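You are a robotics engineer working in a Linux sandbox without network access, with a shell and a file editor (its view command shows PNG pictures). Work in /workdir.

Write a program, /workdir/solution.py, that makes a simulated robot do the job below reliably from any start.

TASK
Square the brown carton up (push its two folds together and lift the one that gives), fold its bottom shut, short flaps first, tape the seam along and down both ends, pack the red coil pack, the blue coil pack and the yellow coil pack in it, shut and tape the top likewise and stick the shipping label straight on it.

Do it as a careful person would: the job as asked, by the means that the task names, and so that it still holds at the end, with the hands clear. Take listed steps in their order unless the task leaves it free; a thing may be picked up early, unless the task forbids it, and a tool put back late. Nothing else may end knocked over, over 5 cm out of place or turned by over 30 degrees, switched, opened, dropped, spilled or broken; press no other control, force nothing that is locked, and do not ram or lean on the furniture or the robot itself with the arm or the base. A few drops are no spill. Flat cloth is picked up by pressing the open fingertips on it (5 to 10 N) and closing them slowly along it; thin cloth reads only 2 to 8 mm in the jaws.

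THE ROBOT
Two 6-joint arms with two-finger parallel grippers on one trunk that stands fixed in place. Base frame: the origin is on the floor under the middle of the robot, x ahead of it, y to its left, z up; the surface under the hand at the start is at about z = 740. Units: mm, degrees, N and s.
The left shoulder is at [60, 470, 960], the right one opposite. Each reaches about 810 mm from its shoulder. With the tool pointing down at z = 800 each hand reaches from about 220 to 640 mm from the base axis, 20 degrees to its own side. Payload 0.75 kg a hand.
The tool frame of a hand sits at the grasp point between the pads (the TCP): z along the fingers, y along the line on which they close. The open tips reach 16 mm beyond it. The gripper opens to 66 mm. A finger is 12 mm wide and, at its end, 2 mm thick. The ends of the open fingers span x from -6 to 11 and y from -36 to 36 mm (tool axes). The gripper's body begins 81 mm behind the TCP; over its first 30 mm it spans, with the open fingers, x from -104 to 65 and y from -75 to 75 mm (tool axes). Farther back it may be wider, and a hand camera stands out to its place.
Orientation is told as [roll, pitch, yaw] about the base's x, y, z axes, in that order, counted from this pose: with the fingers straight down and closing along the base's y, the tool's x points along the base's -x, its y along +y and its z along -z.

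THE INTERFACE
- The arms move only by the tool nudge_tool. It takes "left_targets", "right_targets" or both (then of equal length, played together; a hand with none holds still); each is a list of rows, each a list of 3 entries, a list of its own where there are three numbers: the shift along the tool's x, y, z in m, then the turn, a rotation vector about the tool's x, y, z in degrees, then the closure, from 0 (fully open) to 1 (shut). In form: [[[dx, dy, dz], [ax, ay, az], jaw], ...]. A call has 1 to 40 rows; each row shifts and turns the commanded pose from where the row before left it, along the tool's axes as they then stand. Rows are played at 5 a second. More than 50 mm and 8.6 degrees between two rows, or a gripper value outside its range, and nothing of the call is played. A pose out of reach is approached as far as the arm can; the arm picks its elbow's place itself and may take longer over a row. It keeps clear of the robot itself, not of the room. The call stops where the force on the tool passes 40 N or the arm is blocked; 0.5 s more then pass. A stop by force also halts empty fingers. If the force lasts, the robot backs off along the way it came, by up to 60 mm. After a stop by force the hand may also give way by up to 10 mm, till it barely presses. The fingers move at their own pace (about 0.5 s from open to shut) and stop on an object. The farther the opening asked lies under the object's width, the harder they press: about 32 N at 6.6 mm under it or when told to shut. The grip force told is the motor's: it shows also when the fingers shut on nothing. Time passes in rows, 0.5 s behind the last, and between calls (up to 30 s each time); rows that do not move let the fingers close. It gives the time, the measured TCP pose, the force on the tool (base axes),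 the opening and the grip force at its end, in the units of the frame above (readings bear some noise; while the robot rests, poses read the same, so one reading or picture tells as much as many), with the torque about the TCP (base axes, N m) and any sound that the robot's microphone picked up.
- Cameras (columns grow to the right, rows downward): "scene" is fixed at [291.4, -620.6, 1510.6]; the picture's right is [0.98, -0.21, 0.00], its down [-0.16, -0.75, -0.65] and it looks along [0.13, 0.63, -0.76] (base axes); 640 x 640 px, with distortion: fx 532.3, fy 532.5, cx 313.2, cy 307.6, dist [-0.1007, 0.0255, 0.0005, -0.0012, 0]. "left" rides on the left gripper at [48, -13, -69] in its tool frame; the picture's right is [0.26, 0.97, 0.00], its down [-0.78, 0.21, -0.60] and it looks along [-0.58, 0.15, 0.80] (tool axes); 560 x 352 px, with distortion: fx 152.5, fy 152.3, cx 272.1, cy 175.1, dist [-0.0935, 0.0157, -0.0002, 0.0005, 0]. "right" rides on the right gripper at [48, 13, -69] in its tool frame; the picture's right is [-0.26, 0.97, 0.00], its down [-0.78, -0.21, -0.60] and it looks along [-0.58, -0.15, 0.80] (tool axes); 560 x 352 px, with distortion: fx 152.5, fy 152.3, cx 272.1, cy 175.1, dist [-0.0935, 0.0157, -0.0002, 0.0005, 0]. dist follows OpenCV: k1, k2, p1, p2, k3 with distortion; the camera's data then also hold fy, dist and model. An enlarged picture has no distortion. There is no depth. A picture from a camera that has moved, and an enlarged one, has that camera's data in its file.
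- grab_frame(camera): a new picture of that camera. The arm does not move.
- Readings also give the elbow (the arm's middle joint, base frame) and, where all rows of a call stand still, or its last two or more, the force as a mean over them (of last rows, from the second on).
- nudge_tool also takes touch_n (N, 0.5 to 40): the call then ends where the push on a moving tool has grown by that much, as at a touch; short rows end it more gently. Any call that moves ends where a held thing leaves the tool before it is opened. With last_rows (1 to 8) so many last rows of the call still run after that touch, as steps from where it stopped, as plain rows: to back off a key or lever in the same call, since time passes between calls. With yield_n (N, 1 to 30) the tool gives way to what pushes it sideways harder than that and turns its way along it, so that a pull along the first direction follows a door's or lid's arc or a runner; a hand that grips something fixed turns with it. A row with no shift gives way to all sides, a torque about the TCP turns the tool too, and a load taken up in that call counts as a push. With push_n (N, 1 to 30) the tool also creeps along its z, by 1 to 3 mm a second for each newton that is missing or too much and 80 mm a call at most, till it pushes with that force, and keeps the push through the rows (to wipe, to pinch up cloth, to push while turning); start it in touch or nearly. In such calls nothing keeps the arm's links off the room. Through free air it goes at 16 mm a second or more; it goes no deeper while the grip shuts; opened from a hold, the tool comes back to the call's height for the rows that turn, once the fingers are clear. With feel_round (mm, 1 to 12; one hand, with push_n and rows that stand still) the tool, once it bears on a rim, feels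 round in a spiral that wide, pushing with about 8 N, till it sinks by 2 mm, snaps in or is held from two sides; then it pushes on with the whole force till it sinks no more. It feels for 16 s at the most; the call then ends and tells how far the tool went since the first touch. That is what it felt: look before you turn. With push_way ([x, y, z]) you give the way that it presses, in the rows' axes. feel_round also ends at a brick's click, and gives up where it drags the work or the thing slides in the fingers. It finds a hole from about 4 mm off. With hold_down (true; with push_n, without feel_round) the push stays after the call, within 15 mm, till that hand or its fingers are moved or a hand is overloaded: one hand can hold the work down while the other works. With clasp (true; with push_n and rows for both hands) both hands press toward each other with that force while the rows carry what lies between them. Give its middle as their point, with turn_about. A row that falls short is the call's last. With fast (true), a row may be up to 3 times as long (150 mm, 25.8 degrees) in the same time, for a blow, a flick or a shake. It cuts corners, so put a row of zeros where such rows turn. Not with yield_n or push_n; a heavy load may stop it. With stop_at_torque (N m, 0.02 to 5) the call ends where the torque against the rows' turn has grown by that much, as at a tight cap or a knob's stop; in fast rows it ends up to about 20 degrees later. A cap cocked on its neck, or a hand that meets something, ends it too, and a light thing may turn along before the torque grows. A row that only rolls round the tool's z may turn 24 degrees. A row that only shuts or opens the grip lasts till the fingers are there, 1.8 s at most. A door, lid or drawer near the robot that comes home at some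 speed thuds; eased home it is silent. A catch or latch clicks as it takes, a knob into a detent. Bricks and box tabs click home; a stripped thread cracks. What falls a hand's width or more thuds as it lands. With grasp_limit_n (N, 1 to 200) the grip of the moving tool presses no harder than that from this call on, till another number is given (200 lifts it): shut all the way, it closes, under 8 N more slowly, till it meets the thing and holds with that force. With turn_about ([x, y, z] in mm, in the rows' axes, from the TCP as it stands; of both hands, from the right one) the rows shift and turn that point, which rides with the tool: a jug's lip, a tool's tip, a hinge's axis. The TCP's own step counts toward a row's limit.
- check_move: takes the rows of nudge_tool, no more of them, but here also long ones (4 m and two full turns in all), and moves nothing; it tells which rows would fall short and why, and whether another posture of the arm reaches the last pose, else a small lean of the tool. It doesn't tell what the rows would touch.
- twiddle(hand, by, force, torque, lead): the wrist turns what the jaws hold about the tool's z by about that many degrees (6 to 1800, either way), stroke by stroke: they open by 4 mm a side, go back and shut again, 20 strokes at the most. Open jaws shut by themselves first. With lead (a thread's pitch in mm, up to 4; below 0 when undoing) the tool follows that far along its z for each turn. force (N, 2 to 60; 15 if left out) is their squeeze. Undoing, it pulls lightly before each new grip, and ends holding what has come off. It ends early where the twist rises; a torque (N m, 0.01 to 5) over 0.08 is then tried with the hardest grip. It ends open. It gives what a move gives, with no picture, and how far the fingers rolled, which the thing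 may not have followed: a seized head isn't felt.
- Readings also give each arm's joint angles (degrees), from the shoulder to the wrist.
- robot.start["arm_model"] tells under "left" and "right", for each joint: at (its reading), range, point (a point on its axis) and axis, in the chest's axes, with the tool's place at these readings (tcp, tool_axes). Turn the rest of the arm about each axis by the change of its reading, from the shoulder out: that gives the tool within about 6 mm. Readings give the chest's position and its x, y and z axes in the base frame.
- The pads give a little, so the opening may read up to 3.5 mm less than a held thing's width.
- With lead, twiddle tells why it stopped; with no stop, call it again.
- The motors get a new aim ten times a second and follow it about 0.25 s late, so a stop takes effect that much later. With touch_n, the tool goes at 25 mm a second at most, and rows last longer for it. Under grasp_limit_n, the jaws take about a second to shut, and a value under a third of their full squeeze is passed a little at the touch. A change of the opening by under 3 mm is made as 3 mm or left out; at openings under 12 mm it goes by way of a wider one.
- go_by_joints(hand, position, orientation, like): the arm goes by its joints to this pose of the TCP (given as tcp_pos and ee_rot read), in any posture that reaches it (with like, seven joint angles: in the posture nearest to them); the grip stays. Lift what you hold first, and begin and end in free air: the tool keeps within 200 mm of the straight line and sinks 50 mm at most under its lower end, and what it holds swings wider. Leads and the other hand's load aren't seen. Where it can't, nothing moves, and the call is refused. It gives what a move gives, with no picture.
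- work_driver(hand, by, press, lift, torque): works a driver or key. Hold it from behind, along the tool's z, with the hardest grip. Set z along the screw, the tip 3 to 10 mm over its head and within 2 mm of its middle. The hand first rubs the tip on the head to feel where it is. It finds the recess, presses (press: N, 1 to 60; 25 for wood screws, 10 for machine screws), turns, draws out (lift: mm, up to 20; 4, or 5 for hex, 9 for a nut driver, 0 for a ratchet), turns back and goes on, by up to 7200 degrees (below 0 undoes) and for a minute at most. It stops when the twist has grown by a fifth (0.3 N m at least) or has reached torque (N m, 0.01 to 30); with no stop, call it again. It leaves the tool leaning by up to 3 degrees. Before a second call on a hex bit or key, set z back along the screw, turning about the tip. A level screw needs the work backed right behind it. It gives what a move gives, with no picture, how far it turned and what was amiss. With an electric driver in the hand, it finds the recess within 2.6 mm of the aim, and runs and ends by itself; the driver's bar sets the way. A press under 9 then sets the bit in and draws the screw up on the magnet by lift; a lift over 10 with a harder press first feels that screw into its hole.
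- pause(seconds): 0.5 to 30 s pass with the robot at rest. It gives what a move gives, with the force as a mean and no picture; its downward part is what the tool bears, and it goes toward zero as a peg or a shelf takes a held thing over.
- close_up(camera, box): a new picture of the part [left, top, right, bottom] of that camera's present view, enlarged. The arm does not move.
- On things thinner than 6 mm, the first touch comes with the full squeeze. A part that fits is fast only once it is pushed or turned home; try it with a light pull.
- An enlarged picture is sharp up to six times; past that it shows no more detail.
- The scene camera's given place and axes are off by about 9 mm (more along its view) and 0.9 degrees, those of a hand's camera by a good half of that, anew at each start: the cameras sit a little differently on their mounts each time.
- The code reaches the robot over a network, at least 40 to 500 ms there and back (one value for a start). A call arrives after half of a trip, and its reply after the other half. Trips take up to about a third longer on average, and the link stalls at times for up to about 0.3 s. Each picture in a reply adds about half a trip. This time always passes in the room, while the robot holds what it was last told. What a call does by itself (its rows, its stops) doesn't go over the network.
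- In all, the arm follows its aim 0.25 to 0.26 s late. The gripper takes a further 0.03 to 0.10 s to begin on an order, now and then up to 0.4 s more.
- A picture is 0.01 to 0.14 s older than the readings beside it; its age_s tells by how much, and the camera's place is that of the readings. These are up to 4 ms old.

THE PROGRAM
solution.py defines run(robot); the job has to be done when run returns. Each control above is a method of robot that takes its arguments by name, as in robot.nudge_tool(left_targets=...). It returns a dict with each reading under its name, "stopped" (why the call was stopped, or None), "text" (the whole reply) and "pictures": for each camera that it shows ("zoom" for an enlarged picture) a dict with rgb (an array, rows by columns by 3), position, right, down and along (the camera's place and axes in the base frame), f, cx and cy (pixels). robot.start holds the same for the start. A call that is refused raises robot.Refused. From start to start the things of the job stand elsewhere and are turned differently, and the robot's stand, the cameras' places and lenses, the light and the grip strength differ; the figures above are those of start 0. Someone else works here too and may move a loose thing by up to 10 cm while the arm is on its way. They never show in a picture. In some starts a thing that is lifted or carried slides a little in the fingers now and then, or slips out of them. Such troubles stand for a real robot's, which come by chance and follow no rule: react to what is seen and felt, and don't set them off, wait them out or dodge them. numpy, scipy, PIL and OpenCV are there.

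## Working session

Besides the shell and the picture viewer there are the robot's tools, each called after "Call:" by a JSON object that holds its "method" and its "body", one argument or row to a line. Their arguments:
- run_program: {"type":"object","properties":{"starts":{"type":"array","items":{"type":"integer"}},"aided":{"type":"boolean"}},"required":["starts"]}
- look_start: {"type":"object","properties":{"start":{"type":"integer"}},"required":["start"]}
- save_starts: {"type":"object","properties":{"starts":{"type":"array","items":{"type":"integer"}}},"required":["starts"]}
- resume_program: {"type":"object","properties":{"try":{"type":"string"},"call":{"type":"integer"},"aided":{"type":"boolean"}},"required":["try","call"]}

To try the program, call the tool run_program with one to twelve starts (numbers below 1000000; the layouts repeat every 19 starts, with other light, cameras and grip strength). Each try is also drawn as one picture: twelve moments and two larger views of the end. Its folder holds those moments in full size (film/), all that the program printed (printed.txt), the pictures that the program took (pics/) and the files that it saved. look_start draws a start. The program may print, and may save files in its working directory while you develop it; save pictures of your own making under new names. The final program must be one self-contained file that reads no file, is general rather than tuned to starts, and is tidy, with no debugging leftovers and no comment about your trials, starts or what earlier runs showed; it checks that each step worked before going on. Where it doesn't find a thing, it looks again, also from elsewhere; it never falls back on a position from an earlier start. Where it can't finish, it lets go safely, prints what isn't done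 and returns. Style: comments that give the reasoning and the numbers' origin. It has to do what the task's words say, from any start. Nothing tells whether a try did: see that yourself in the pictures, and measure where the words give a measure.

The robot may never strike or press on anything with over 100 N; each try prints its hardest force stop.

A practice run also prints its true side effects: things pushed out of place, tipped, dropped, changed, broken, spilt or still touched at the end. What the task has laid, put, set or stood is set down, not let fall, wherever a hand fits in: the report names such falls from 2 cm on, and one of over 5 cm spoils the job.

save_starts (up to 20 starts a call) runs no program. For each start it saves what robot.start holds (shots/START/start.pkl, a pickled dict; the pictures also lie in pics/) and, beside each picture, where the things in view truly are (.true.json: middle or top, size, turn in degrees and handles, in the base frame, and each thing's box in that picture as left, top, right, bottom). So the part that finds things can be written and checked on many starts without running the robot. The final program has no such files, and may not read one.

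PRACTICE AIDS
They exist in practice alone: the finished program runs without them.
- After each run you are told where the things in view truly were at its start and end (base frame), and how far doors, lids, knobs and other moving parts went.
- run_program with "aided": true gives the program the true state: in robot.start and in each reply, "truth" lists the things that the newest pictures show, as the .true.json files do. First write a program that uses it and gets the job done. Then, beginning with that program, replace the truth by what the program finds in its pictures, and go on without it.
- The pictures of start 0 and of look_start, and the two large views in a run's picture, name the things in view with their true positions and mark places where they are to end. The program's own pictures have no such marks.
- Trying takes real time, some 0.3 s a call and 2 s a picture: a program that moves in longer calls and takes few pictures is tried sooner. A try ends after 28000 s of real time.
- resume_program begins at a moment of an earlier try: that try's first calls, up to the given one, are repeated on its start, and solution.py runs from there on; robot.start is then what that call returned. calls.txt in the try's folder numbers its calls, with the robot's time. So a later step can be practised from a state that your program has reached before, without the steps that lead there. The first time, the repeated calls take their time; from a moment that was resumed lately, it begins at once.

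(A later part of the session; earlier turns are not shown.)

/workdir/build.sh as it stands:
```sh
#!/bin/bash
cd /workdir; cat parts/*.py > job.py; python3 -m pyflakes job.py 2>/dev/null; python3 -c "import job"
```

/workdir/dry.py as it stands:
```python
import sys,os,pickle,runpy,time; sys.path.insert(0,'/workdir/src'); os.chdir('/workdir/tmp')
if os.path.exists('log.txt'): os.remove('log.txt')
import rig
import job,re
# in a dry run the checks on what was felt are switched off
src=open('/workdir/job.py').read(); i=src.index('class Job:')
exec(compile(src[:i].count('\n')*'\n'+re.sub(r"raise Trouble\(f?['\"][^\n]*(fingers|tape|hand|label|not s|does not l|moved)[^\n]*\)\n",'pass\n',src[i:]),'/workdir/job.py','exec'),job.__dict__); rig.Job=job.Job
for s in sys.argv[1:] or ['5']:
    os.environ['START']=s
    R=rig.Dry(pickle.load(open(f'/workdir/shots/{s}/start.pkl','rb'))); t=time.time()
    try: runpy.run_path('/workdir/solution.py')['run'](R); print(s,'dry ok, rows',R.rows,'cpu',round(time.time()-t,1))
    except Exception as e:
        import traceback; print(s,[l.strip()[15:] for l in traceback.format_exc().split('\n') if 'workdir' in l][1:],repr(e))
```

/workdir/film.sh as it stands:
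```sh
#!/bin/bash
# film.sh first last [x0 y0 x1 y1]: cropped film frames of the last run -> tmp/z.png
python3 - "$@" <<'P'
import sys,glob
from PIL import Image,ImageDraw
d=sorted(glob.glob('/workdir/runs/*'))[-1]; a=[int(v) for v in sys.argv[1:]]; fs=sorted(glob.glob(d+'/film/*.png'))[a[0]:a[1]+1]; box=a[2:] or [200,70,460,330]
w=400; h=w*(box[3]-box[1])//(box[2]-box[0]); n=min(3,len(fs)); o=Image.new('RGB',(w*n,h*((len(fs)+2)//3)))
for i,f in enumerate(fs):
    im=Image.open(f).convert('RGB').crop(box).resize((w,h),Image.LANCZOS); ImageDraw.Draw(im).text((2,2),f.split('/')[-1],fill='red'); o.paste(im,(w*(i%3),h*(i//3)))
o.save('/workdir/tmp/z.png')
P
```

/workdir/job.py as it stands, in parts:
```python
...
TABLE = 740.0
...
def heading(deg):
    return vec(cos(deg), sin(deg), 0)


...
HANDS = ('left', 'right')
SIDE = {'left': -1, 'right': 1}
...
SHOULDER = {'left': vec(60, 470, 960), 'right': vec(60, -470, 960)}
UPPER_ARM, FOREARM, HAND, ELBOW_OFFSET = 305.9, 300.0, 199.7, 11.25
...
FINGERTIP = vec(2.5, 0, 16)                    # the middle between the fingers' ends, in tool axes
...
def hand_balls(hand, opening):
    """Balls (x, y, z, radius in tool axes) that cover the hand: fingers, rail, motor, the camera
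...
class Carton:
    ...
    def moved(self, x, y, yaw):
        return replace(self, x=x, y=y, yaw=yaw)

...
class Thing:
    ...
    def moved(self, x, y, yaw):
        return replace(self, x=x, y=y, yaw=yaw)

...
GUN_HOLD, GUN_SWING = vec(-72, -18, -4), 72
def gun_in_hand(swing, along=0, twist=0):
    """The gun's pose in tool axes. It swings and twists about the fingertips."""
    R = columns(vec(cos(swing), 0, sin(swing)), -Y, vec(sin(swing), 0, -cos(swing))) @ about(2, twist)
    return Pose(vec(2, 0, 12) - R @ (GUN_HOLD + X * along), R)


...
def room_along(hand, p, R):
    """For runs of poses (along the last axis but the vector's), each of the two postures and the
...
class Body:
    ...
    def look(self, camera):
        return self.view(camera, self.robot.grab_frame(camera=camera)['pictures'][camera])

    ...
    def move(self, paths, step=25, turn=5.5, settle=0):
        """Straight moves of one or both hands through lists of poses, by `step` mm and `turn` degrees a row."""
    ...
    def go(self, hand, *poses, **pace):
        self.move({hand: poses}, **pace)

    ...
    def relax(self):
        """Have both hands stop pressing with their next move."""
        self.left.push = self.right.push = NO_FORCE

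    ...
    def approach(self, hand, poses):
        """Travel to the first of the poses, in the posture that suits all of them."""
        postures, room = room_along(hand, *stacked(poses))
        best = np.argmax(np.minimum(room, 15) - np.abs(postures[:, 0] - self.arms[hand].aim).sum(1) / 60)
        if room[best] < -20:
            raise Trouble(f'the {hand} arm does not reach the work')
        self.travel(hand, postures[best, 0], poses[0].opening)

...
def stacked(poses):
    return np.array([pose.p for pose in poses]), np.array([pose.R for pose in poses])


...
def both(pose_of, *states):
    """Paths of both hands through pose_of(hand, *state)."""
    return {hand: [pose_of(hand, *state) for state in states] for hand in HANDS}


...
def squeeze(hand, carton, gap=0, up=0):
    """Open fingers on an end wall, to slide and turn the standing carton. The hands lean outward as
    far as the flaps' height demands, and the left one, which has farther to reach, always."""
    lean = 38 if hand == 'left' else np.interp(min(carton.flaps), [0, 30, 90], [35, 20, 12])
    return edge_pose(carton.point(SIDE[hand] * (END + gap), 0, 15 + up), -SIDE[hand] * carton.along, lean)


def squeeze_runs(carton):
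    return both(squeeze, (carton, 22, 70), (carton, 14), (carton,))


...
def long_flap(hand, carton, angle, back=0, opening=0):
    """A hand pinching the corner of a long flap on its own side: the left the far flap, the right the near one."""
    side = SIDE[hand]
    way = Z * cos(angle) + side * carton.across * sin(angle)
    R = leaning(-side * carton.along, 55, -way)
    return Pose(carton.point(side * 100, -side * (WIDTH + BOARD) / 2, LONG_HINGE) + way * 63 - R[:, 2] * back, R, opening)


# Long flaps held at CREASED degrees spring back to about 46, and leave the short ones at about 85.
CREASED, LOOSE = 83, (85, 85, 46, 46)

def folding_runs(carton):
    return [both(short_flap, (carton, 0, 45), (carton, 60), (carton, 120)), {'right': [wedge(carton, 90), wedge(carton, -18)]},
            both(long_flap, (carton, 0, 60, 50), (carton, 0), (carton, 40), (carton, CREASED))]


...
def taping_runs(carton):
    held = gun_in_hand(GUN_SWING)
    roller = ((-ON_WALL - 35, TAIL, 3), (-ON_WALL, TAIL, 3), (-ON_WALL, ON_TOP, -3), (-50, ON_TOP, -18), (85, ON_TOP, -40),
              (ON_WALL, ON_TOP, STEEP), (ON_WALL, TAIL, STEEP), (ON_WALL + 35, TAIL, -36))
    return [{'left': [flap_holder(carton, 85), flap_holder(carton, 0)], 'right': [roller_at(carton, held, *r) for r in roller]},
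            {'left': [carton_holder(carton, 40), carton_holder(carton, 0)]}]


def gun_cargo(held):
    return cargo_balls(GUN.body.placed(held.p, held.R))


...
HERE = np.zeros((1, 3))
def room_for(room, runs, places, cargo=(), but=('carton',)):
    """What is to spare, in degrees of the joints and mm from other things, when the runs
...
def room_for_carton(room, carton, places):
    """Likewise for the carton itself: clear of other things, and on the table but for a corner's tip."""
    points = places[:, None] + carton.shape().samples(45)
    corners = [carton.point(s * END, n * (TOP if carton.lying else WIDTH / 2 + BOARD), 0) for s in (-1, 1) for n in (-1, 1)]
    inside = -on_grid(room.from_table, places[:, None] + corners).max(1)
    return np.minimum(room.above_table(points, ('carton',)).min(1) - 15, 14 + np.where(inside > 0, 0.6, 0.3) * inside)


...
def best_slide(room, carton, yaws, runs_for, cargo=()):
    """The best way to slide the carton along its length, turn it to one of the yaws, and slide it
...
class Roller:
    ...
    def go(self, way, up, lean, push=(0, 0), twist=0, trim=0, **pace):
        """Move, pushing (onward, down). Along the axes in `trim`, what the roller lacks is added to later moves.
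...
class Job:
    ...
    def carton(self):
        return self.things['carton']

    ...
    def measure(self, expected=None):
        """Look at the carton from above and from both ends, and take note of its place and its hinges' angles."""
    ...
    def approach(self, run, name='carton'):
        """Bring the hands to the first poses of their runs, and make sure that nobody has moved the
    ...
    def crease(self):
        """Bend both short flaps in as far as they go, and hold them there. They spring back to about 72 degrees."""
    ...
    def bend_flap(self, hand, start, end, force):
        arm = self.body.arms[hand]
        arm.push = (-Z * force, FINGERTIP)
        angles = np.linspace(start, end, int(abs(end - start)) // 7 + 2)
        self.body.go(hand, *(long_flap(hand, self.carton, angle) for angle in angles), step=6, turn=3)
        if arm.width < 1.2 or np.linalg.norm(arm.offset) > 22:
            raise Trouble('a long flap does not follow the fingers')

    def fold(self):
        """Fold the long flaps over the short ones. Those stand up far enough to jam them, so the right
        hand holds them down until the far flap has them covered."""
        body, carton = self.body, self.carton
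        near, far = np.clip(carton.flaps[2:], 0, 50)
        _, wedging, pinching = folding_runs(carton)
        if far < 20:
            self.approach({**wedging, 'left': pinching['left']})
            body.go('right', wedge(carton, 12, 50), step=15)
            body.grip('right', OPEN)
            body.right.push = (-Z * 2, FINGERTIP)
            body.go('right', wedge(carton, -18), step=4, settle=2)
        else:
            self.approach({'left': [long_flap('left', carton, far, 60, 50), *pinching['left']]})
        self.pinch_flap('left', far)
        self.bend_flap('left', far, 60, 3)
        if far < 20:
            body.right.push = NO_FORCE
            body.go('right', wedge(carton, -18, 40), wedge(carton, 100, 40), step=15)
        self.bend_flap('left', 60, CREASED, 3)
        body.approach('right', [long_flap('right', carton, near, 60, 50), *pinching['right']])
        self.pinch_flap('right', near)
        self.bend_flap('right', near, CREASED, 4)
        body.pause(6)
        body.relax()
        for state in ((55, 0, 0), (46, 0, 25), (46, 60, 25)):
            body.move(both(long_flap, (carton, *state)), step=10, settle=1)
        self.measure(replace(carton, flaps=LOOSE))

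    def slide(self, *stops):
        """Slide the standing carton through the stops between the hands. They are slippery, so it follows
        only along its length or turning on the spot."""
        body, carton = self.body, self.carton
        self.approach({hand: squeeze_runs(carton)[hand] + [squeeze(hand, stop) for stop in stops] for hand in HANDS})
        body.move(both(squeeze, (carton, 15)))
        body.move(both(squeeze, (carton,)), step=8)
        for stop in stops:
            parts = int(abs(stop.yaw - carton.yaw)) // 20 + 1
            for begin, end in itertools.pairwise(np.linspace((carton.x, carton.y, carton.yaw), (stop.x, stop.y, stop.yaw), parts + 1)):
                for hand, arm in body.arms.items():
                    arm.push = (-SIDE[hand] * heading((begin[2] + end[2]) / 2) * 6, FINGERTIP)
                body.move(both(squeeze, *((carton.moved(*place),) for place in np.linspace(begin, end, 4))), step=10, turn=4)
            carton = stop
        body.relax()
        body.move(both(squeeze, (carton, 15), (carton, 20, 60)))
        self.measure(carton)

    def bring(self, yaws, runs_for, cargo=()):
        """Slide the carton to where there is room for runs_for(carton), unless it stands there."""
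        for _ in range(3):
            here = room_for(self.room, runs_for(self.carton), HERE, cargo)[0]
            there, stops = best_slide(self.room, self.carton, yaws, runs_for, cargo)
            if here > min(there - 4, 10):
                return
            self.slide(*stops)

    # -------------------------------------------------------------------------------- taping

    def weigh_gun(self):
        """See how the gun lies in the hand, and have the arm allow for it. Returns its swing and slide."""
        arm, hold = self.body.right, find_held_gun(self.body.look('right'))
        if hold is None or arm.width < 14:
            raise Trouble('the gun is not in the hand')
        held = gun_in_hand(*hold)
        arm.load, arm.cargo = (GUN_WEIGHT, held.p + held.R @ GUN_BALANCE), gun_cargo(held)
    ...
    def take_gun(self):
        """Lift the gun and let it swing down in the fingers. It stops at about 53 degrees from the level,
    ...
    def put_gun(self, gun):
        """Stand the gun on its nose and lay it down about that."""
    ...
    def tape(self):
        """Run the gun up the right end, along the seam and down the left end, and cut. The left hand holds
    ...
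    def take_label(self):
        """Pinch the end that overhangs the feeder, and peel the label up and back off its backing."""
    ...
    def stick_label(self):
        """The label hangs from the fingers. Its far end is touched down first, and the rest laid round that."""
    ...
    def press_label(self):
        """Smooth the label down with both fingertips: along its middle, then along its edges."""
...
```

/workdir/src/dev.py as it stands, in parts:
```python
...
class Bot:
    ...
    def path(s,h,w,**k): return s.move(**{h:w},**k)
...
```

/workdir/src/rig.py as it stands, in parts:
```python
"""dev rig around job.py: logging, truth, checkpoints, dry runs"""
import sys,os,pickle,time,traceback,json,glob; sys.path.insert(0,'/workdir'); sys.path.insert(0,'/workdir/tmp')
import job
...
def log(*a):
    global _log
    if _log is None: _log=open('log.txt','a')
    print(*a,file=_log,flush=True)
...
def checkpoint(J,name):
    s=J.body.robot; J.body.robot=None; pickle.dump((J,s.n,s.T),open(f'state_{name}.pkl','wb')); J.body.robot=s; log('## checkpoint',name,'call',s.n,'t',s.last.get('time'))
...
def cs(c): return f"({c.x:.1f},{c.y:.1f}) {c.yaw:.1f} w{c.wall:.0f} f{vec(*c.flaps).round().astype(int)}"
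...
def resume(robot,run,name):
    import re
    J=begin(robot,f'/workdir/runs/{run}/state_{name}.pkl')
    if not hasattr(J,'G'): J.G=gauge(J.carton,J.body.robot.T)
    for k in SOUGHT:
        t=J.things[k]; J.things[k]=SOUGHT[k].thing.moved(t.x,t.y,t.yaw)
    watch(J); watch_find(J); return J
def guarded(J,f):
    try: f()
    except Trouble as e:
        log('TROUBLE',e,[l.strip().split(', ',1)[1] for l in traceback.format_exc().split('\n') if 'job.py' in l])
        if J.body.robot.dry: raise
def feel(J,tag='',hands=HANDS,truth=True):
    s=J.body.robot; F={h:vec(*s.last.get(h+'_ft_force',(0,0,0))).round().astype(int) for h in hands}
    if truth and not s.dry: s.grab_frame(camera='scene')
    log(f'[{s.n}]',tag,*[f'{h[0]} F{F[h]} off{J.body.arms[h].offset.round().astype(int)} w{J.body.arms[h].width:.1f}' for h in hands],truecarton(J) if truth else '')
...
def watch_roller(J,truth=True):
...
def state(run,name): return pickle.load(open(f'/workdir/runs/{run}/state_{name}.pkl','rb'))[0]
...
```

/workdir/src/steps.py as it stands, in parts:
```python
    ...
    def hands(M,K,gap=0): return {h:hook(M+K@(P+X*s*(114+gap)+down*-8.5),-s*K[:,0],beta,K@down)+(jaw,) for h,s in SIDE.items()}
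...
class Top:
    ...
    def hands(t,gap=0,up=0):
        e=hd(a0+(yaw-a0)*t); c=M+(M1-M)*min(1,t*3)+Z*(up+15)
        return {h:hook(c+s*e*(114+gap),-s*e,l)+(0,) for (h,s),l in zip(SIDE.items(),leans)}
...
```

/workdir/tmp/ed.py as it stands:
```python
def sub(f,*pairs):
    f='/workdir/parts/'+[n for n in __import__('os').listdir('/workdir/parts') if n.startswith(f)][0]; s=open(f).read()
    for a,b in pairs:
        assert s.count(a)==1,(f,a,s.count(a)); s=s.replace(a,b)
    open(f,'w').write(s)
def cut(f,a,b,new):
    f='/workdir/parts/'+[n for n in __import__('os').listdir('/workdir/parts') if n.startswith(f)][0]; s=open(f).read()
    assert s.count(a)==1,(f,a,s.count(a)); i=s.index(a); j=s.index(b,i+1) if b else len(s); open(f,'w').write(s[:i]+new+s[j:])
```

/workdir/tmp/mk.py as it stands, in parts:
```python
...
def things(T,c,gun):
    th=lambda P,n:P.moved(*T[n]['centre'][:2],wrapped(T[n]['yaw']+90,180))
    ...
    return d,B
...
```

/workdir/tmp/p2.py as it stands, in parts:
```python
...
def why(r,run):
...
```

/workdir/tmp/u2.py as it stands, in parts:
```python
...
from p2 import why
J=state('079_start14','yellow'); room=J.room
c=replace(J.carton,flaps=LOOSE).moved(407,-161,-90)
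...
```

```bash
cd /workdir && cat > tmp/e1.py <<'E'
import sys; sys.path.insert(0,'/workdir/tmp')
from ed import *
cut('80','    def slide(self, *stops):','    # -------------------------------------------------------------------------------- taping','''    def slide(self, *stops):
        """Slide the standing carton through the stops between the hands. They are slippery, so it follows
        only along its length or turning on the spot."""
        body, way = self.body, [self.carton]
        for stop in stops:
            begin, end = ((carton.x, carton.y, carton.yaw) for carton in (way[-1], stop))
            way += [stop.moved(*place) for place in np.linspace(begin, end, int(abs(end[2] - begin[2])) // 15 + 2)[1:]]
        self.approach({hand: squeeze_runs(way[0])[hand] + [squeeze(hand, carton) for carton in way] for hand in HANDS})
        body.move(both(squeeze, (way[0], 15)))
        body.move(both(squeeze, (way[0],)), step=8)
        for before, after in itertools.pairwise(way):
            for hand, arm in body.arms.items():
                arm.push = (-SIDE[hand] * heading((before.yaw + after.yaw) / 2) * 6, FINGERTIP)
            body.move(both(squeeze, (after,)), step=10, turn=4, settle=3 * (before is way[0]))
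        body.relax()
        body.move(both(squeeze, (way[-1], 15), (way[-1], 20, 60)))
        self.measure(way[-1])

    def bring(self, yaws, runs_for, cargo=()):
        """Slide the carton to where there is room for runs_for(carton), unless it stands there."""
        for _ in range(3):
            here = min(room_for(self.room, runs_for(self.carton), HERE, cargo), room_for_carton(self.room, self.carton, HERE))[0]
            there, stops = best_slide(self.room, self.carton, yaws, runs_for, cargo)
            if here > min(there - 4, 10):
                return
            self.slide(*stops)

''')
E
python3 tmp/e1.py && ./build.sh && cat > solution.py <<'E'
import sys; sys.path.insert(0,'/workdir/src')
from rig import *
def run(robot):
    J=resume(robot,'079_start14','yellow'); body=J.body; watch_roller(J); J.handle_width=21.7
    def steps():
        berth=J.things['gun']
        J.bring(range(-100,-79,5),folding_runs); log('spare',room_for(J.room,folding_runs(J.carton),HERE))
        J.crease(); J.fold(); checkpoint(J,'folded')
        cargo=[('right',gun_cargo(gun_in_hand(GUN_SWING)))]
        J.bring(range(-55,-14,5),taping_runs,cargo); log('spare',room_for(J.room,taping_runs(J.carton),HERE,cargo)); checkpoint(J,'brought')
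        J.take_gun(); checkpoint(J,'held'); J.tape(); checkpoint(J,'taped'); J.put_gun(berth); J.measure(); checkpoint(J,'put')
        J.bring(range(-100,-20,5),labelling_runs); checkpoint(J,'forlabel')
        J.take_label(); checkpoint(J,'label'); body.look('right'); J.stick_label(); checkpoint(J,'stuck'); J.press_label(); J.measure(); checkpoint(J,'pressed')
    guarded(J,steps)
E
python3 dry.py 14; cat tmp/log.txt
```

```text
14 dry ok, rows 1348 cpu 12.5
spare [11.6]
## checkpoint folded call 553 t None
spare [15.2]
## checkpoint brought call 573 t None
hold [72.  0.]
## checkpoint held call 585 t 0.0
hold [72.  0.]
## checkpoint taped call 622 t 0.0
hold [72.  0.]
## checkpoint put call 636 t None
## checkpoint forlabel call 636 t None
## checkpoint label call 647 t 0.0
## checkpoint stuck call 658 t 0.0
## checkpoint pressed call 676 t None
```

Call:
{"method": "resume_program", "body": {
  "try": "079_start14",
  "call": 487,
  "aided": true
}}

```text
start 14: the program ran to its end; ended at 1119 s after 71 calls; force stops 1, the hardest at 40 N; side effects: order carton back top is still touched; order carton front top is still touched; order carton left top is still touched; picture: runs/080_start14/film.png
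truly, at the start (base frame, mm): brown carton middle [472.0, -173.0, 742.0], turned -104.0 degrees; red coil pack middle [475.0, 210.0, 766.0], turned -95.0 degrees; brown carton inside top [429.0, -163.0, 818.0], turned -104.0 degrees; blue coil pack middle [465.0, 123.0, 766.0], turned -97.0 degrees; yellow coil pack middle [455.0, 35.0, 766.0], turned -94.0 degrees; shipping label middle [683.0, -325.0, 815.0], turned -75.0 degrees; brown carton back bottom flap middle [351.0, -298.0, 751.0], turned to 0.0 degrees (shut 90.0, open 0.0); brown carton front bottom flap middle [386.0, -152.0, 742.0], turned to 0.0 degrees (shut 90.0, open 0.0); brown carton left bottom flap middle [398.0, -119.0, 748.0], turned to 0.0 degrees (shut 90.0, open 0.0); brown carton back wall middle [437.0, -319.0, 751.0], turned to 178.0 degrees (shut 90.0, open 0.0); brown carton left wall middle [481.0, -139.0, 748.0], turned to 2.0 degrees (shut 90.0, open 0.0); grey pack tray middle [465.0, 123.0, 747.0], turned -96.0 degrees; brown carton back top flap middle [523.0, -340.0, 751.0], turned to 0.0 degrees (shut 90.0, open 0.0); brown carton front top flap middle [559.0, -194.0, 742.0], turned to 0.0 degrees (shut 90.0, open 0.0); brown carton left top flap middle [563.0, -159.0, 748.0], turned to 0.0 degrees (shut 90.0, open 0.0); label feeder middle [708.0, -318.0, 777.0], turned -75.0 degrees
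truly, at the end (base frame, mm): brown carton middle [504.0, -153.0, 792.0], turned -88.0 degrees; blue coil pack middle [439.0, -224.0, 769.0], turned -89.0 degrees; shipping label middle [683.0, -325.0, 815.0], turned -75.0 degrees; brown carton left top flap middle [425.0, -82.0, 839.0], turned to 89.8 degrees (shut 90.0, open 0.0); brown carton right top flap middle [429.0, -229.0, 840.0], turned to 88.8 degrees (shut 90.0, open 0.0); brown carton left wall middle [423.0, -44.0, 792.0], turned to 89.2 degrees (shut 90.0, open 0.0); brown carton right wall middle [430.0, -268.0, 792.0], turned to 89.2 degrees (shut 90.0, open 0.0); brown carton back top flap middle [384.0, -158.0, 862.0], turned to 60.6 degrees (shut 90.0, open 0.0); brown carton front top flap middle [467.0, -154.0, 851.0], turned to 77.7 degrees (shut 90.0, open 0.0); brown carton back wall middle [350.0, -159.0, 793.0], turned to 90.8 degrees (shut 90.0, open 0.0); grey pack tray middle [465.0, 123.0, 747.0], turned -96.0 degrees; label feeder middle [708.0, -318.0, 777.0], turned -75.0 degrees; blue work shirt middle [675.0, 238.0, 784.0], its own corners (two of the hem, then the upper outer ends) [[583.0, 230.0, 743.0], [686.0, 256.0, 742.0], [595.0, 114.0, 752.0], [608.0, 297.0, 741.0]], the middle of its top edge [784.0, 207.0, 745.0], 12% lying open; red tape gun middle [450.0, -664.0, 769.0], turned -53.0 degrees
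truly, parts that move: brown carton back bottom flap turns from 90 (shut) to 0 (open) degrees: 0 at the start, 0 to 90 on the way, 90 at the end; brown carton front bottom flap turns from 90 (shut) to 0 (open) degrees: 0 at the start, 0 to 90.1 on the way, 90 at the end; brown carton left bottom flap turns from 90 (shut) to 0 (open) degrees: 0 at the start, 0 to 89.8 on the way, 89.7 at the end; brown carton back wall turns from 90 (shut) to 0 (open) degrees: 178 at the start, 90.3 to 178 on the way, 90.8 at the end; brown carton left wall turns from 90 (shut) to 0 (open) degrees: 2 at the start, 2 to 89.7 on the way, 89.2 at the end; brown carton back top flap turns from 90 (shut) to 0 (open) degrees: 0 at the start, -1.8 to 60.6 on the way, 60.6 at the end; brown carton front top flap turns from 90 (shut) to 0 (open) degrees: 0 at the start, -0.7 to 77.7 on the way, 77.7 at the end; brown carton left top flap turns from 90 (shut) to 0 (open) degrees: 0 at the start, 0 to 126.6 on the way, 89.8 at the end
```

```bash
cd /workdir && cat $(ls -d runs/* | tail -1)/log.txt; tail -8 runs/080_start14/calls.txt | cut -c1-250; ./film.sh 9 11
```

```text
[504] seen (417.2,-165.2) -90.9 w90 f[3 0 2 1] 0.95 d [10. -4.] true [ 417.  -166.4  792. ] -90.4 lb90 bb90 lt0 rt0 bt1 Ft0 lw90
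[521] seen (417.2,-160.0) -90.7 w90 f[3 0 2 1] 0.96 d [-0. -5.] true [ 417.  -161.4  792. ] -90.4 lb90 bb90 lt0 rt0 bt1 Ft0 lw90
spare [7.]
[539] seen (417.5,-160.0) -90.6 w90 f[72 72  1  1] 0.94 d [0. 0.] true [ 417.  -161.4  792. ] -90.4 lb90 lt76 rt74 bt1 Ft0 lw90
[558] !! ['stopped in row 37 (right hand): the force on the tool passed its limit at 40 N (the readings are from after the stop); the commanded pose is now the measured one']
TROUBLE stopped in row 37 (right hand): the force on the tool passed its limit at 40 N (the readings are from after the stop); the commanded pose is now the measured one ['line 1768, in fold', 'line 1742, in bend_flap', 'line 987, in go', 'line 984, in move', 'line 966, in play', 'line 933, in call']
551 1088.6 s nudge_tool
552 1094.9 s nudge_tool
553 1097.3 s nudge_tool
554 1099.8 s nudge_tool
555 1108.1 s nudge_tool
556 1109.7 s nudge_tool
557 1111.3 s nudge_tool
558 1119.3 s nudge_tool
```

View /workdir/tmp/z.png

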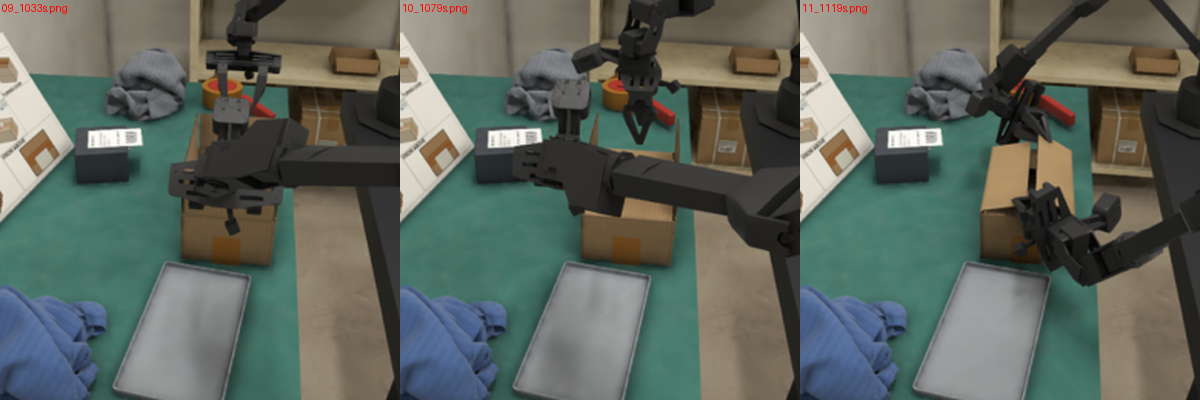

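```bash
cd /workdir && ls runs/080_start14 runs/080_start14/pics | head -40; cat runs/080_start14/printed.txt | head; cat > tmp/u3.py <<'E'
import sys; sys.path.insert(0,'/workdir/src'); sys.path.insert(0,'/workdir/tmp')
from rig import *
from p2 import why
J=state('079_start14','yellow'); room=J.room
for c in (J.carton.moved(417.5,-160,-90.6),state('075_start14','creased').carton):
  print(cs(c),[why(room,r) for r in folding_runs(c)])
  for h in HANDS:
    poses=[long_flap(h,c,a) for a in (0,20,40,60,70,83)]
    q,r=room_along(h,*stacked(poses)); print(h,r); print(q[r.argmax()].round())
    for p in poses[3:]:
        B=hand_balls(h,2); pts=p.p+B[:,:3]@p.R.T; print((pts[:,2]-B[:,3]-TABLE).min().round(),np.linalg.norm(p.p-p.R[:,2]*HAND-SHOULDER[h]).round())
E
python3 tmp/u3.py
```

```text
runs/080_start14:
calls.txt
film
film.png
log.txt
m504.pkl
m521.pkl
m539.pkl
pics
printed.txt
solution.py

runs/080_start14/pics:
548_left.json
548_left.png
552_left.json
552_left.png
553_right.json
553_right.png
554_scene.json
554_scene.png
562_right.json
562_right.png
564_right.json
564_right.png
566_left.json
566_left.png
569_left.json
569_left.png
570_right.json
570_right.png
571_scene.json
571_scene.png
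579_right.json
579_right.png
581_right.json
581_right.png
583_left.json
583_left.png
586_left.json
(417.5,-160.0) -90.6 w90 f[2 0 1 1] ['l j6@1  17 ( 17)   tray p2 b 3  87 | r j7@2  43 ( 43)  label p2 b12 149', 'r j6@0  36 ( 36)   tray p1 b14 129', 'l j6@1   7 (  7)   tray p3 b12  27 | r j1@3  18 ( 18)  label p3 b 7  44']
left [-90.    7.2]
[[  40.   54.   48. -125.  -51.  103.]
 [  44.   44.   70. -114.  -30.   74.]
 [  49.   41.   84.  -66.  -17.   11.]
 [  52.   43.   91.  -15.  -28.  -54.]
 [  54.   45.   93.   -6.  -37.  -69.]
 [  54.   50.   93.   -2.  -49.  -83.]]
93.0 464.0
70.0 458.0
41.0 459.0
right [18.7  1.2]
[[  10.    6.  134.   73.   58. -132.]
 [   8.   16.  122.   64.   70. -110.]
 [   7.   27.  110.   60.   82.  -93.]
 [   6.   39.  100.   61.   93.  -78.]
 [   6.   44.   95.   62.   98.  -71.]
 [   6.   51.   91.   65.  104.  -62.]]
93.0 435.0
70.0 450.0
41.0 466.0
(396.0,-145.8) -89.2 w90 f[72 77  0  1] ['l j6@1  23 ( 23)   tray p2 b14 154 | r j7@2  49 ( 49)  fixed p0 b18 171', 'r j6@0  26 ( 26)   tray p1 b14 175', 'l j7@2   8 (  8)  fixed p3 b 7  97 | r j4@3  20 ( 20)  fixed p1 b18 100']
left [-90.    8.5]
[[  41.   42.   58. -128.  -51.  108.]
 [  45.   33.   76. -123.  -31.   85.]
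 [  50.   29.   90.  -84.  -13.   32.]
 [  54.   30.   99.  -10.  -22.  -56.]
 [  56.   32.  101.   -1.  -32.  -73.]
 [  57.   37.  102.    3.  -45.  -86.]]
167.0 439.0
144.0 429.0
115.0 424.0
right [20.4 -0.6]
[[  13.   -7.  132.   65.   62. -115.]
 [  11.    4.  120.   61.   75.  -98.]
 [   9.   16.  110.   60.   86.  -84.]
 [   8.   27.  103.   62.   96.  -70.]
 [   8.   33.  100.   64.  101.  -64.]
 [   8.   39.   97.   67.  106.  -56.]]
167.0 423.0
144.0 434.0
115.0 444.0
```

View /workdir/runs/080_start14/film.png

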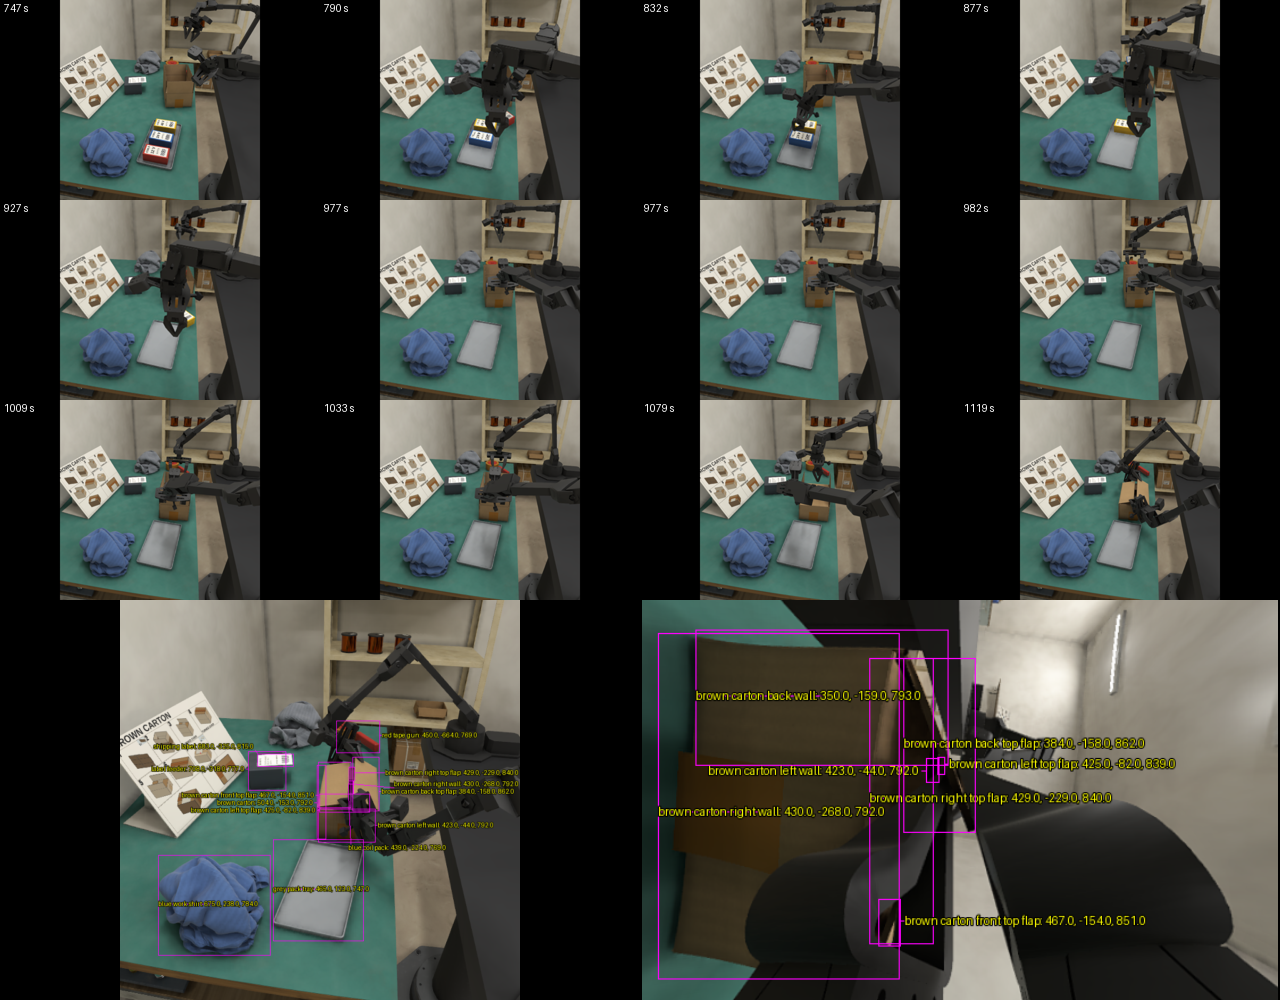

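```bash
cd /workdir && cat runs/075_start14/log.txt | cut -c1-200 | head -30; cat > solution.py <<'E'
import sys; sys.path.insert(0,'/workdir/src')
from rig import *
def run(robot):
    J=resume(robot,'079_start14','yellow'); body=J.body; watch_roller(J); J.handle_width=21.7
    def bend(s,hand,start,end,force):
        checkpoint(J,f'bend{hand}{end}')
        arm=body.arms[hand]; arm.push=(-Z*force,FINGERTIP)
        for a in np.linspace(start,end,int(abs(end-start))//7+2)[1:]:
            body.go(hand,long_flap(hand,J.carton,a),step=6,turn=3)
            if a>45: feel(J,round(a),(hand,),a>65)
    job.Job.bend_flap=bend
    def steps():
        J.bring(range(-100,-79,5),folding_runs)
        J.crease(); checkpoint(J,'creased'); J.fold(); checkpoint(J,'folded')
    guarded(J,steps)
E
python3 dry.py 14
```

```text
[127] seen (398.2,-146.7) -89.4 w90 f[ 1 -1 -5  1] 0.97 d [ 2. -2.] true [ 396.6 -147.3  866. ] -89.1 lb0 rb0 Fb0 bb0 lt1 rt0 Ft1 lw90
[145] seen (396.0,-145.8) -89.2 w90 f[72 77  0  1] 0.96 d [-2.  1.] true [ 396.1 -146.8  866. ] -88.8 lb76 rb75 Fb0 bb0 lt1 rt0 Ft2 lw90
## checkpoint creased call 145 t None
[176] seen (396.6,-145.5) -87.3 w89 f[85 84 44 25] 0.98 d [1. 0.] true [ 398.6 -146.3  866. ] -88.1 rb87 lb86 Fb41 bb46 lt1 Ft-1 rt0 lw90
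## checkpoint folded call 176 t None
[195] seen (378.0,-221.1) -39.6 w90 f[85 84 40 50] 0.97 d [-21. -26.] true [ 379.6 -221.7  866. ] -39.4 lb86 rb87 Fb41 bb45 lt1 rt0 Ft0 lw90
[212] seen (377.3,-222.9) -44.3 w89 f[85 84 40 50] 0.95 d [-1. -2.] true [ 379.1 -223.7  866. ] -44.3 lb86 rb87 Fb41 bb44 lt1 rt0 Ft1 lw90
## checkpoint brought call 212 t None
14 dry ok, rows 457 cpu 3.2
```

Call:
{"method": "resume_program", "body": {
  "try": "079_start14",
  "call": 487,
  "aided": true
}}

```text
start 14: the program ran to its end; ended at 1136 s after 99 calls; force stops 1, the hardest at 40 N; side effects: order carton back top is still touched; order carton front top is still touched; order carton left top is still touched; picture: runs/081_start14/film.png
truly, at the start (base frame, mm): brown carton middle [472.0, -173.0, 742.0], turned -104.0 degrees; red coil pack middle [475.0, 210.0, 766.0], turned -95.0 degrees; brown carton inside top [429.0, -163.0, 818.0], turned -104.0 degrees; blue coil pack middle [465.0, 123.0, 766.0], turned -97.0 degrees; yellow coil pack middle [455.0, 35.0, 766.0], turned -94.0 degrees; shipping label middle [683.0, -325.0, 815.0], turned -75.0 degrees; brown carton back bottom flap middle [351.0, -298.0, 751.0], turned to 0.0 degrees (shut 90.0, open 0.0); brown carton front bottom flap middle [386.0, -152.0, 742.0], turned to 0.0 degrees (shut 90.0, open 0.0); brown carton left bottom flap middle [398.0, -119.0, 748.0], turned to 0.0 degrees (shut 90.0, open 0.0); brown carton back wall middle [437.0, -319.0, 751.0], turned to 178.0 degrees (shut 90.0, open 0.0); brown carton left wall middle [481.0, -139.0, 748.0], turned to 2.0 degrees (shut 90.0, open 0.0); grey pack tray middle [465.0, 123.0, 747.0], turned -96.0 degrees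; brown carton back top flap middle [523.0, -340.0, 751.0], turned to 0.0 degrees (shut 90.0, open 0.0); brown carton front top flap middle [559.0, -194.0, 742.0], turned to 0.0 degrees (shut 90.0, open 0.0); brown carton left top flap middle [563.0, -159.0, 748.0], turned to 0.0 degrees (shut 90.0, open 0.0); label feeder middle [708.0, -318.0, 777.0], turned -75.0 degrees
truly, at the end (base frame, mm): brown carton middle [504.0, -153.0, 792.0], turned -88.0 degrees; blue coil pack middle [439.0, -224.0, 769.0], turned -88.0 degrees; shipping label middle [683.0, -325.0, 815.0], turned -75.0 degrees; brown carton left top flap middle [425.0, -83.0, 840.0], turned to 89.3 degrees (shut 90.0, open 0.0); brown carton right top flap middle [429.0, -230.0, 840.0], turned to 88.7 degrees (shut 90.0, open 0.0); brown carton left wall middle [423.0, -45.0, 792.0], turned to 89.0 degrees (shut 90.0, open 0.0); brown carton right wall middle [431.0, -268.0, 792.0], turned to 89.0 degrees (shut 90.0, open 0.0); brown carton back top flap middle [384.0, -159.0, 862.0], turned to 59.8 degrees (shut 90.0, open 0.0); brown carton front top flap middle [467.0, -154.0, 851.0], turned to 77.7 degrees (shut 90.0, open 0.0); brown carton back wall middle [350.0, -160.0, 793.0], turned to 91.0 degrees (shut 90.0, open 0.0); grey pack tray middle [465.0, 123.0, 747.0], turned -96.0 degrees; label feeder middle [708.0, -318.0, 777.0], turned -75.0 degrees; blue work shirt middle [675.0, 238.0, 784.0], its own corners (two of the hem, then the upper outer ends) [[583.0, 230.0, 743.0], [686.0, 256.0, 742.0], [595.0, 114.0, 752.0], [608.0, 297.0, 741.0]], the middle of its top edge [784.0, 207.0, 745.0], 12% lying open; red tape gun middle [450.0, -664.0, 769.0], turned -53.0 degrees
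truly, parts that move: brown carton back bottom flap turns from 90 (shut) to 0 (open) degrees: 0 at the start, 0 to 90 on the way, 90 at the end; brown carton front bottom flap turns from 90 (shut) to 0 (open) degrees: 0 at the start, 0 to 90 on the way, 90 at the end; brown carton left bottom flap turns from 90 (shut) to 0 (open) degrees: 0 at the start, 0 to 89.7 on the way, 89.7 at the end; brown carton back wall turns from 90 (shut) to 0 (open) degrees: 178 at the start, 90.3 to 178 on the way, 91 at the end; brown carton left wall turns from 90 (shut) to 0 (open) degrees: 2 at the start, 2 to 89.7 on the way, 89 at the end; brown carton back top flap turns from 90 (shut) to 0 (open) degrees: 0 at the start, -2.7 to 60.9 on the way, 59.8 at the end; brown carton front top flap turns from 90 (shut) to 0 (open) degrees: 0 at the start, -1 to 77.7 on the way, 77.7 at the end; brown carton left top flap turns from 90 (shut) to 0 (open) degrees: 0 at the start, 0 to 126.8 on the way, 89.3 at the end
```

```bash
cd /workdir && cat $(ls -d runs/* | tail -1)/log.txt | cut -c1-170 | tail -n +4
```

```text
## checkpoint creased call 539 t None
## checkpoint bendleft60 call 551 t 1089.6
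[558] 47 l F[ 4 -9  4] off[-4 -2  3] w2.5 
[559] 53 l F[ 5 -7 12] off[-2 -2  5] w2.9 
[560] 60 l F[ 2 -3 15] off[ 0 -2  8] w4.0 
## checkpoint bendleft83 call 561 t 1103.3
[563] 66 l F[ 3 -5 10] off[-4 -3  1] w2.3 true [ 419.5 -163.4  792. ] -89.6 lb90 Fb90 bb90 lt88 Ft66 bt-1 rt88 lw90
[565] 72 l F[ 3 -4 11] off[-4 -2  0] w2.3 true [ 419.5 -163.4  792. ] -89.6 lb90 Fb90 bb90 lt89 Ft72 bt-1 rt88 lw90
[567] 77 l F[ 4 -7  9] off[-4 -2  0] w2.3 true ? lb90 Fb90 bb90 rb90 lt89 Ft78 bt-1 rt89 lw90
[569] 83 l F[-8 14 21] off[-3 -2  7] w2.9 true ? lb90 Fb90 bb90 rb90 lt90 Ft76 bt-1 rt89 lw90
## checkpoint bendright83 call 572 t 1119.8
[579] 49 r F[-4  3  8] off[1 1 0] w2.5 
[580] 56 r F[-5  0 11] off[2 1 0] w2.5 
[581] 63 r F[-4  2  8] off[2 1 0] w2.5 
[583] 69 r F[-18  -2  18] off[0 1 6] w3.1 true [ 419.5 -164.4  792. ] -89.6 lb90 rb90 Fb90 lt90 rt89 bt61 Ft76 lw89
[584] force [19. 36.] ['fold1768', 'go987']
[585] 76 r F[-24  -5  26] off[ 0  0 13] w4.4 true [ 421.  -164.4  792. ] -88.8 lb90 rb90 Fb90 lt90 rt89 bt60 Ft78 lw89
[586] !! ['stopped in row 3 (right hand): the force on the tool passed its limit at 40 N (the readings are from after the stop); the commanded pose is now the measured on
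TROUBLE stopped in row 3 (right hand): the force on the tool passed its limit at 40 N (the readings are from after the stop); the commanded pose is now the measured one [
```

```bash
cd /workdir && cat > tmp/e1.py <<'E'
import sys; sys.path.insert(0,'/workdir/tmp')
from ed import *
sub('70',('''# Long flaps held at CREASED degrees spring back to about 46, and leave the short ones at about 85.
CREASED, LOOSE = 83, (85, 85, 46, 46)''','''# At CREASED degrees the finger under a long flap all but touches the end wall. Held there, the flaps
# spring back to about 45, and leave the short ones at about 85.
CREASED, LOOSE = 77, (85, 85, 45, 45)'''))
sub('80',('''        self.bend_flap('right', near, CREASED, 4)
''','''        self.bend_flap('right', near, 52, 3)
        self.bend_flap('left', CREASED, 48, 1)    # out of the way of the right hand's lower finger
        self.bend_flap('right', 52, CREASED, 4)
'''),("((55, 0, 0), (46, 0, 25), (46, 60, 25))","((50, 0, 0), (46, 0, 25), (46, 60, 25))"),
('''        for _ in range(3):
            here = min(room_for(''','''        for slack in (3, 6, 9):
            here = min(room_for('''),("if here > min(there - 4, 10):","if here > min(there - slack, 10):"))
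E
python3 tmp/e1.py && ./build.sh && cat > solution.py <<'E'
import sys; sys.path.insert(0,'/workdir/src')
from rig import *
def run(robot):
    J=resume(robot,'081_start14','creased'); body=J.body; watch_roller(J); J.handle_width=21.7
    def steps():
        berth=J.things['gun']
        J.fold(); checkpoint(J,'folded')
        cargo=[('right',gun_cargo(gun_in_hand(GUN_SWING)))]
        J.bring(range(-55,-14,5),taping_runs,cargo); log('spare',room_for(J.room,taping_runs(J.carton),HERE,cargo)); checkpoint(J,'brought')
        J.take_gun(); checkpoint(J,'held'); J.tape(); checkpoint(J,'taped'); J.put_gun(berth); J.measure(); checkpoint(J,'put')
        J.bring(range(-100,-20,5),labelling_runs); checkpoint(J,'forlabel')
        J.take_label(); checkpoint(J,'label'); body.look('right'); J.stick_label(); checkpoint(J,'stuck'); J.press_label(); J.measure(); checkpoint(J,'pressed')
    guarded(J,steps)
E
python3 dry.py 14
```

```text
14 dry ok, rows 1172 cpu 9.3
```

Call:
{"method": "resume_program", "body": {
  "try": "081_start14",
  "call": 539,
  "aided": true
}}

```text
start 14: the program ran to its end; ended at 1371 s after 163 calls; force stops 0; side effects: order label is still touched; picture: runs/082_start14/film.png
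truly, at the start (base frame, mm): brown carton middle [472.0, -173.0, 742.0], turned -104.0 degrees; red coil pack middle [475.0, 210.0, 766.0], turned -95.0 degrees; brown carton inside top [429.0, -163.0, 818.0], turned -104.0 degrees; blue coil pack middle [465.0, 123.0, 766.0], turned -97.0 degrees; yellow coil pack middle [455.0, 35.0, 766.0], turned -94.0 degrees; shipping label middle [683.0, -325.0, 815.0], turned -75.0 degrees; brown carton back bottom flap middle [351.0, -298.0, 751.0], turned to 0.0 degrees (shut 90.0, open 0.0); brown carton front bottom flap middle [386.0, -152.0, 742.0], turned to 0.0 degrees (shut 90.0, open 0.0); brown carton left bottom flap middle [398.0, -119.0, 748.0], turned to 0.0 degrees (shut 90.0, open 0.0); brown carton back wall middle [437.0, -319.0, 751.0], turned to 178.0 degrees (shut 90.0, open 0.0); brown carton left wall middle [481.0, -139.0, 748.0], turned to 2.0 degrees (shut 90.0, open 0.0); grey pack tray middle [465.0, 123.0, 747.0], turned -96.0 degrees; brown carton back top flap middle [523.0, -340.0, 751.0], turned to 0.0 degrees (shut 90.0, open 0.0); brown carton front top flap middle [559.0, -194.0, 742.0], turned to 0.0 degrees (shut 90.0, open 0.0); brown carton left top flap middle [563.0, -159.0, 748.0], turned to 0.0 degrees (shut 90.0, open 0.0); label feeder middle [708.0, -318.0, 777.0], turned -75.0 degrees
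truly, at the end (base frame, mm): brown carton middle [481.0, -117.0, 792.0], turned -40.0 degrees; shipping label middle [625.0, -339.0, 917.0], turned -75.0 degrees; brown carton right wall middle [518.0, -248.0, 792.0], turned to 89.6 degrees (shut 90.0, open 0.0); label feeder middle [708.0, -318.0, 777.0], turned -75.0 degrees; brown carton left top flap middle [375.0, -129.0, 839.0], turned to 90.0 degrees (shut 90.0, open 0.0); brown carton back top flap middle [408.0, -206.0, 843.0], turned to 90.1 degrees (shut 90.0, open 0.0); brown carton left wall middle [346.0, -105.0, 792.0], turned to 89.6 degrees (shut 90.0, open 0.0); brown carton front top flap middle [456.0, -146.0, 843.0], turned to 90.3 degrees (shut 90.0, open 0.0); brown carton back wall middle [383.0, -236.0, 792.0], turned to 90.4 degrees (shut 90.0, open 0.0); grey work shirt middle [688.0, -671.0, 786.0], its own corners (two of the hem, then the upper outer ends) [[783.0, -712.0, 742.0], [754.0, -695.0, 741.0], [785.0, -631.0, 770.0], [783.0, -644.0, 744.0]], the middle of its top edge [630.0, -649.0, 820.0], 12% lying open; red tape gun middle [455.0, -668.0, 769.0], turned -53.0 degrees; carton leaflet middle [935.0, -208.0, 873.0], turned -101.0 degrees; grey pack tray middle [465.0, 123.0, 747.0], turned -96.0 degrees
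truly, parts that move: brown carton back bottom flap turns from 90 (shut) to 0 (open) degrees: 0 at the start, 0 to 90 on the way, 90 at the end; brown carton front bottom flap turns from 90 (shut) to 0 (open) degrees: 0 at the start, 0 to 90 on the way, 90 at the end; brown carton left bottom flap turns from 90 (shut) to 0 (open) degrees: 0 at the start, 0 to 89.7 on the way, 89.7 at the end; brown carton back wall turns from 90 (shut) to 0 (open) degrees: 178 at the start, 90.3 to 178 on the way, 90.4 at the end; brown carton left wall turns from 90 (shut) to 0 (open) degrees: 2 at the start, 2 to 89.7 on the way, 89.6 at the end; brown carton back top flap turns from 90 (shut) to 0 (open) degrees: 0 at the start, -1.6 to 90.3 on the way, 90.1 at the end; brown carton front top flap turns from 90 (shut) to 0 (open) degrees: 0 at the start, -0.8 to 90.3 on the way, 90.3 at the end; brown carton left top flap turns from 90 (shut) to 0 (open) degrees: 0 at the start, 0 to 126.8 on the way, 90 at the end
```

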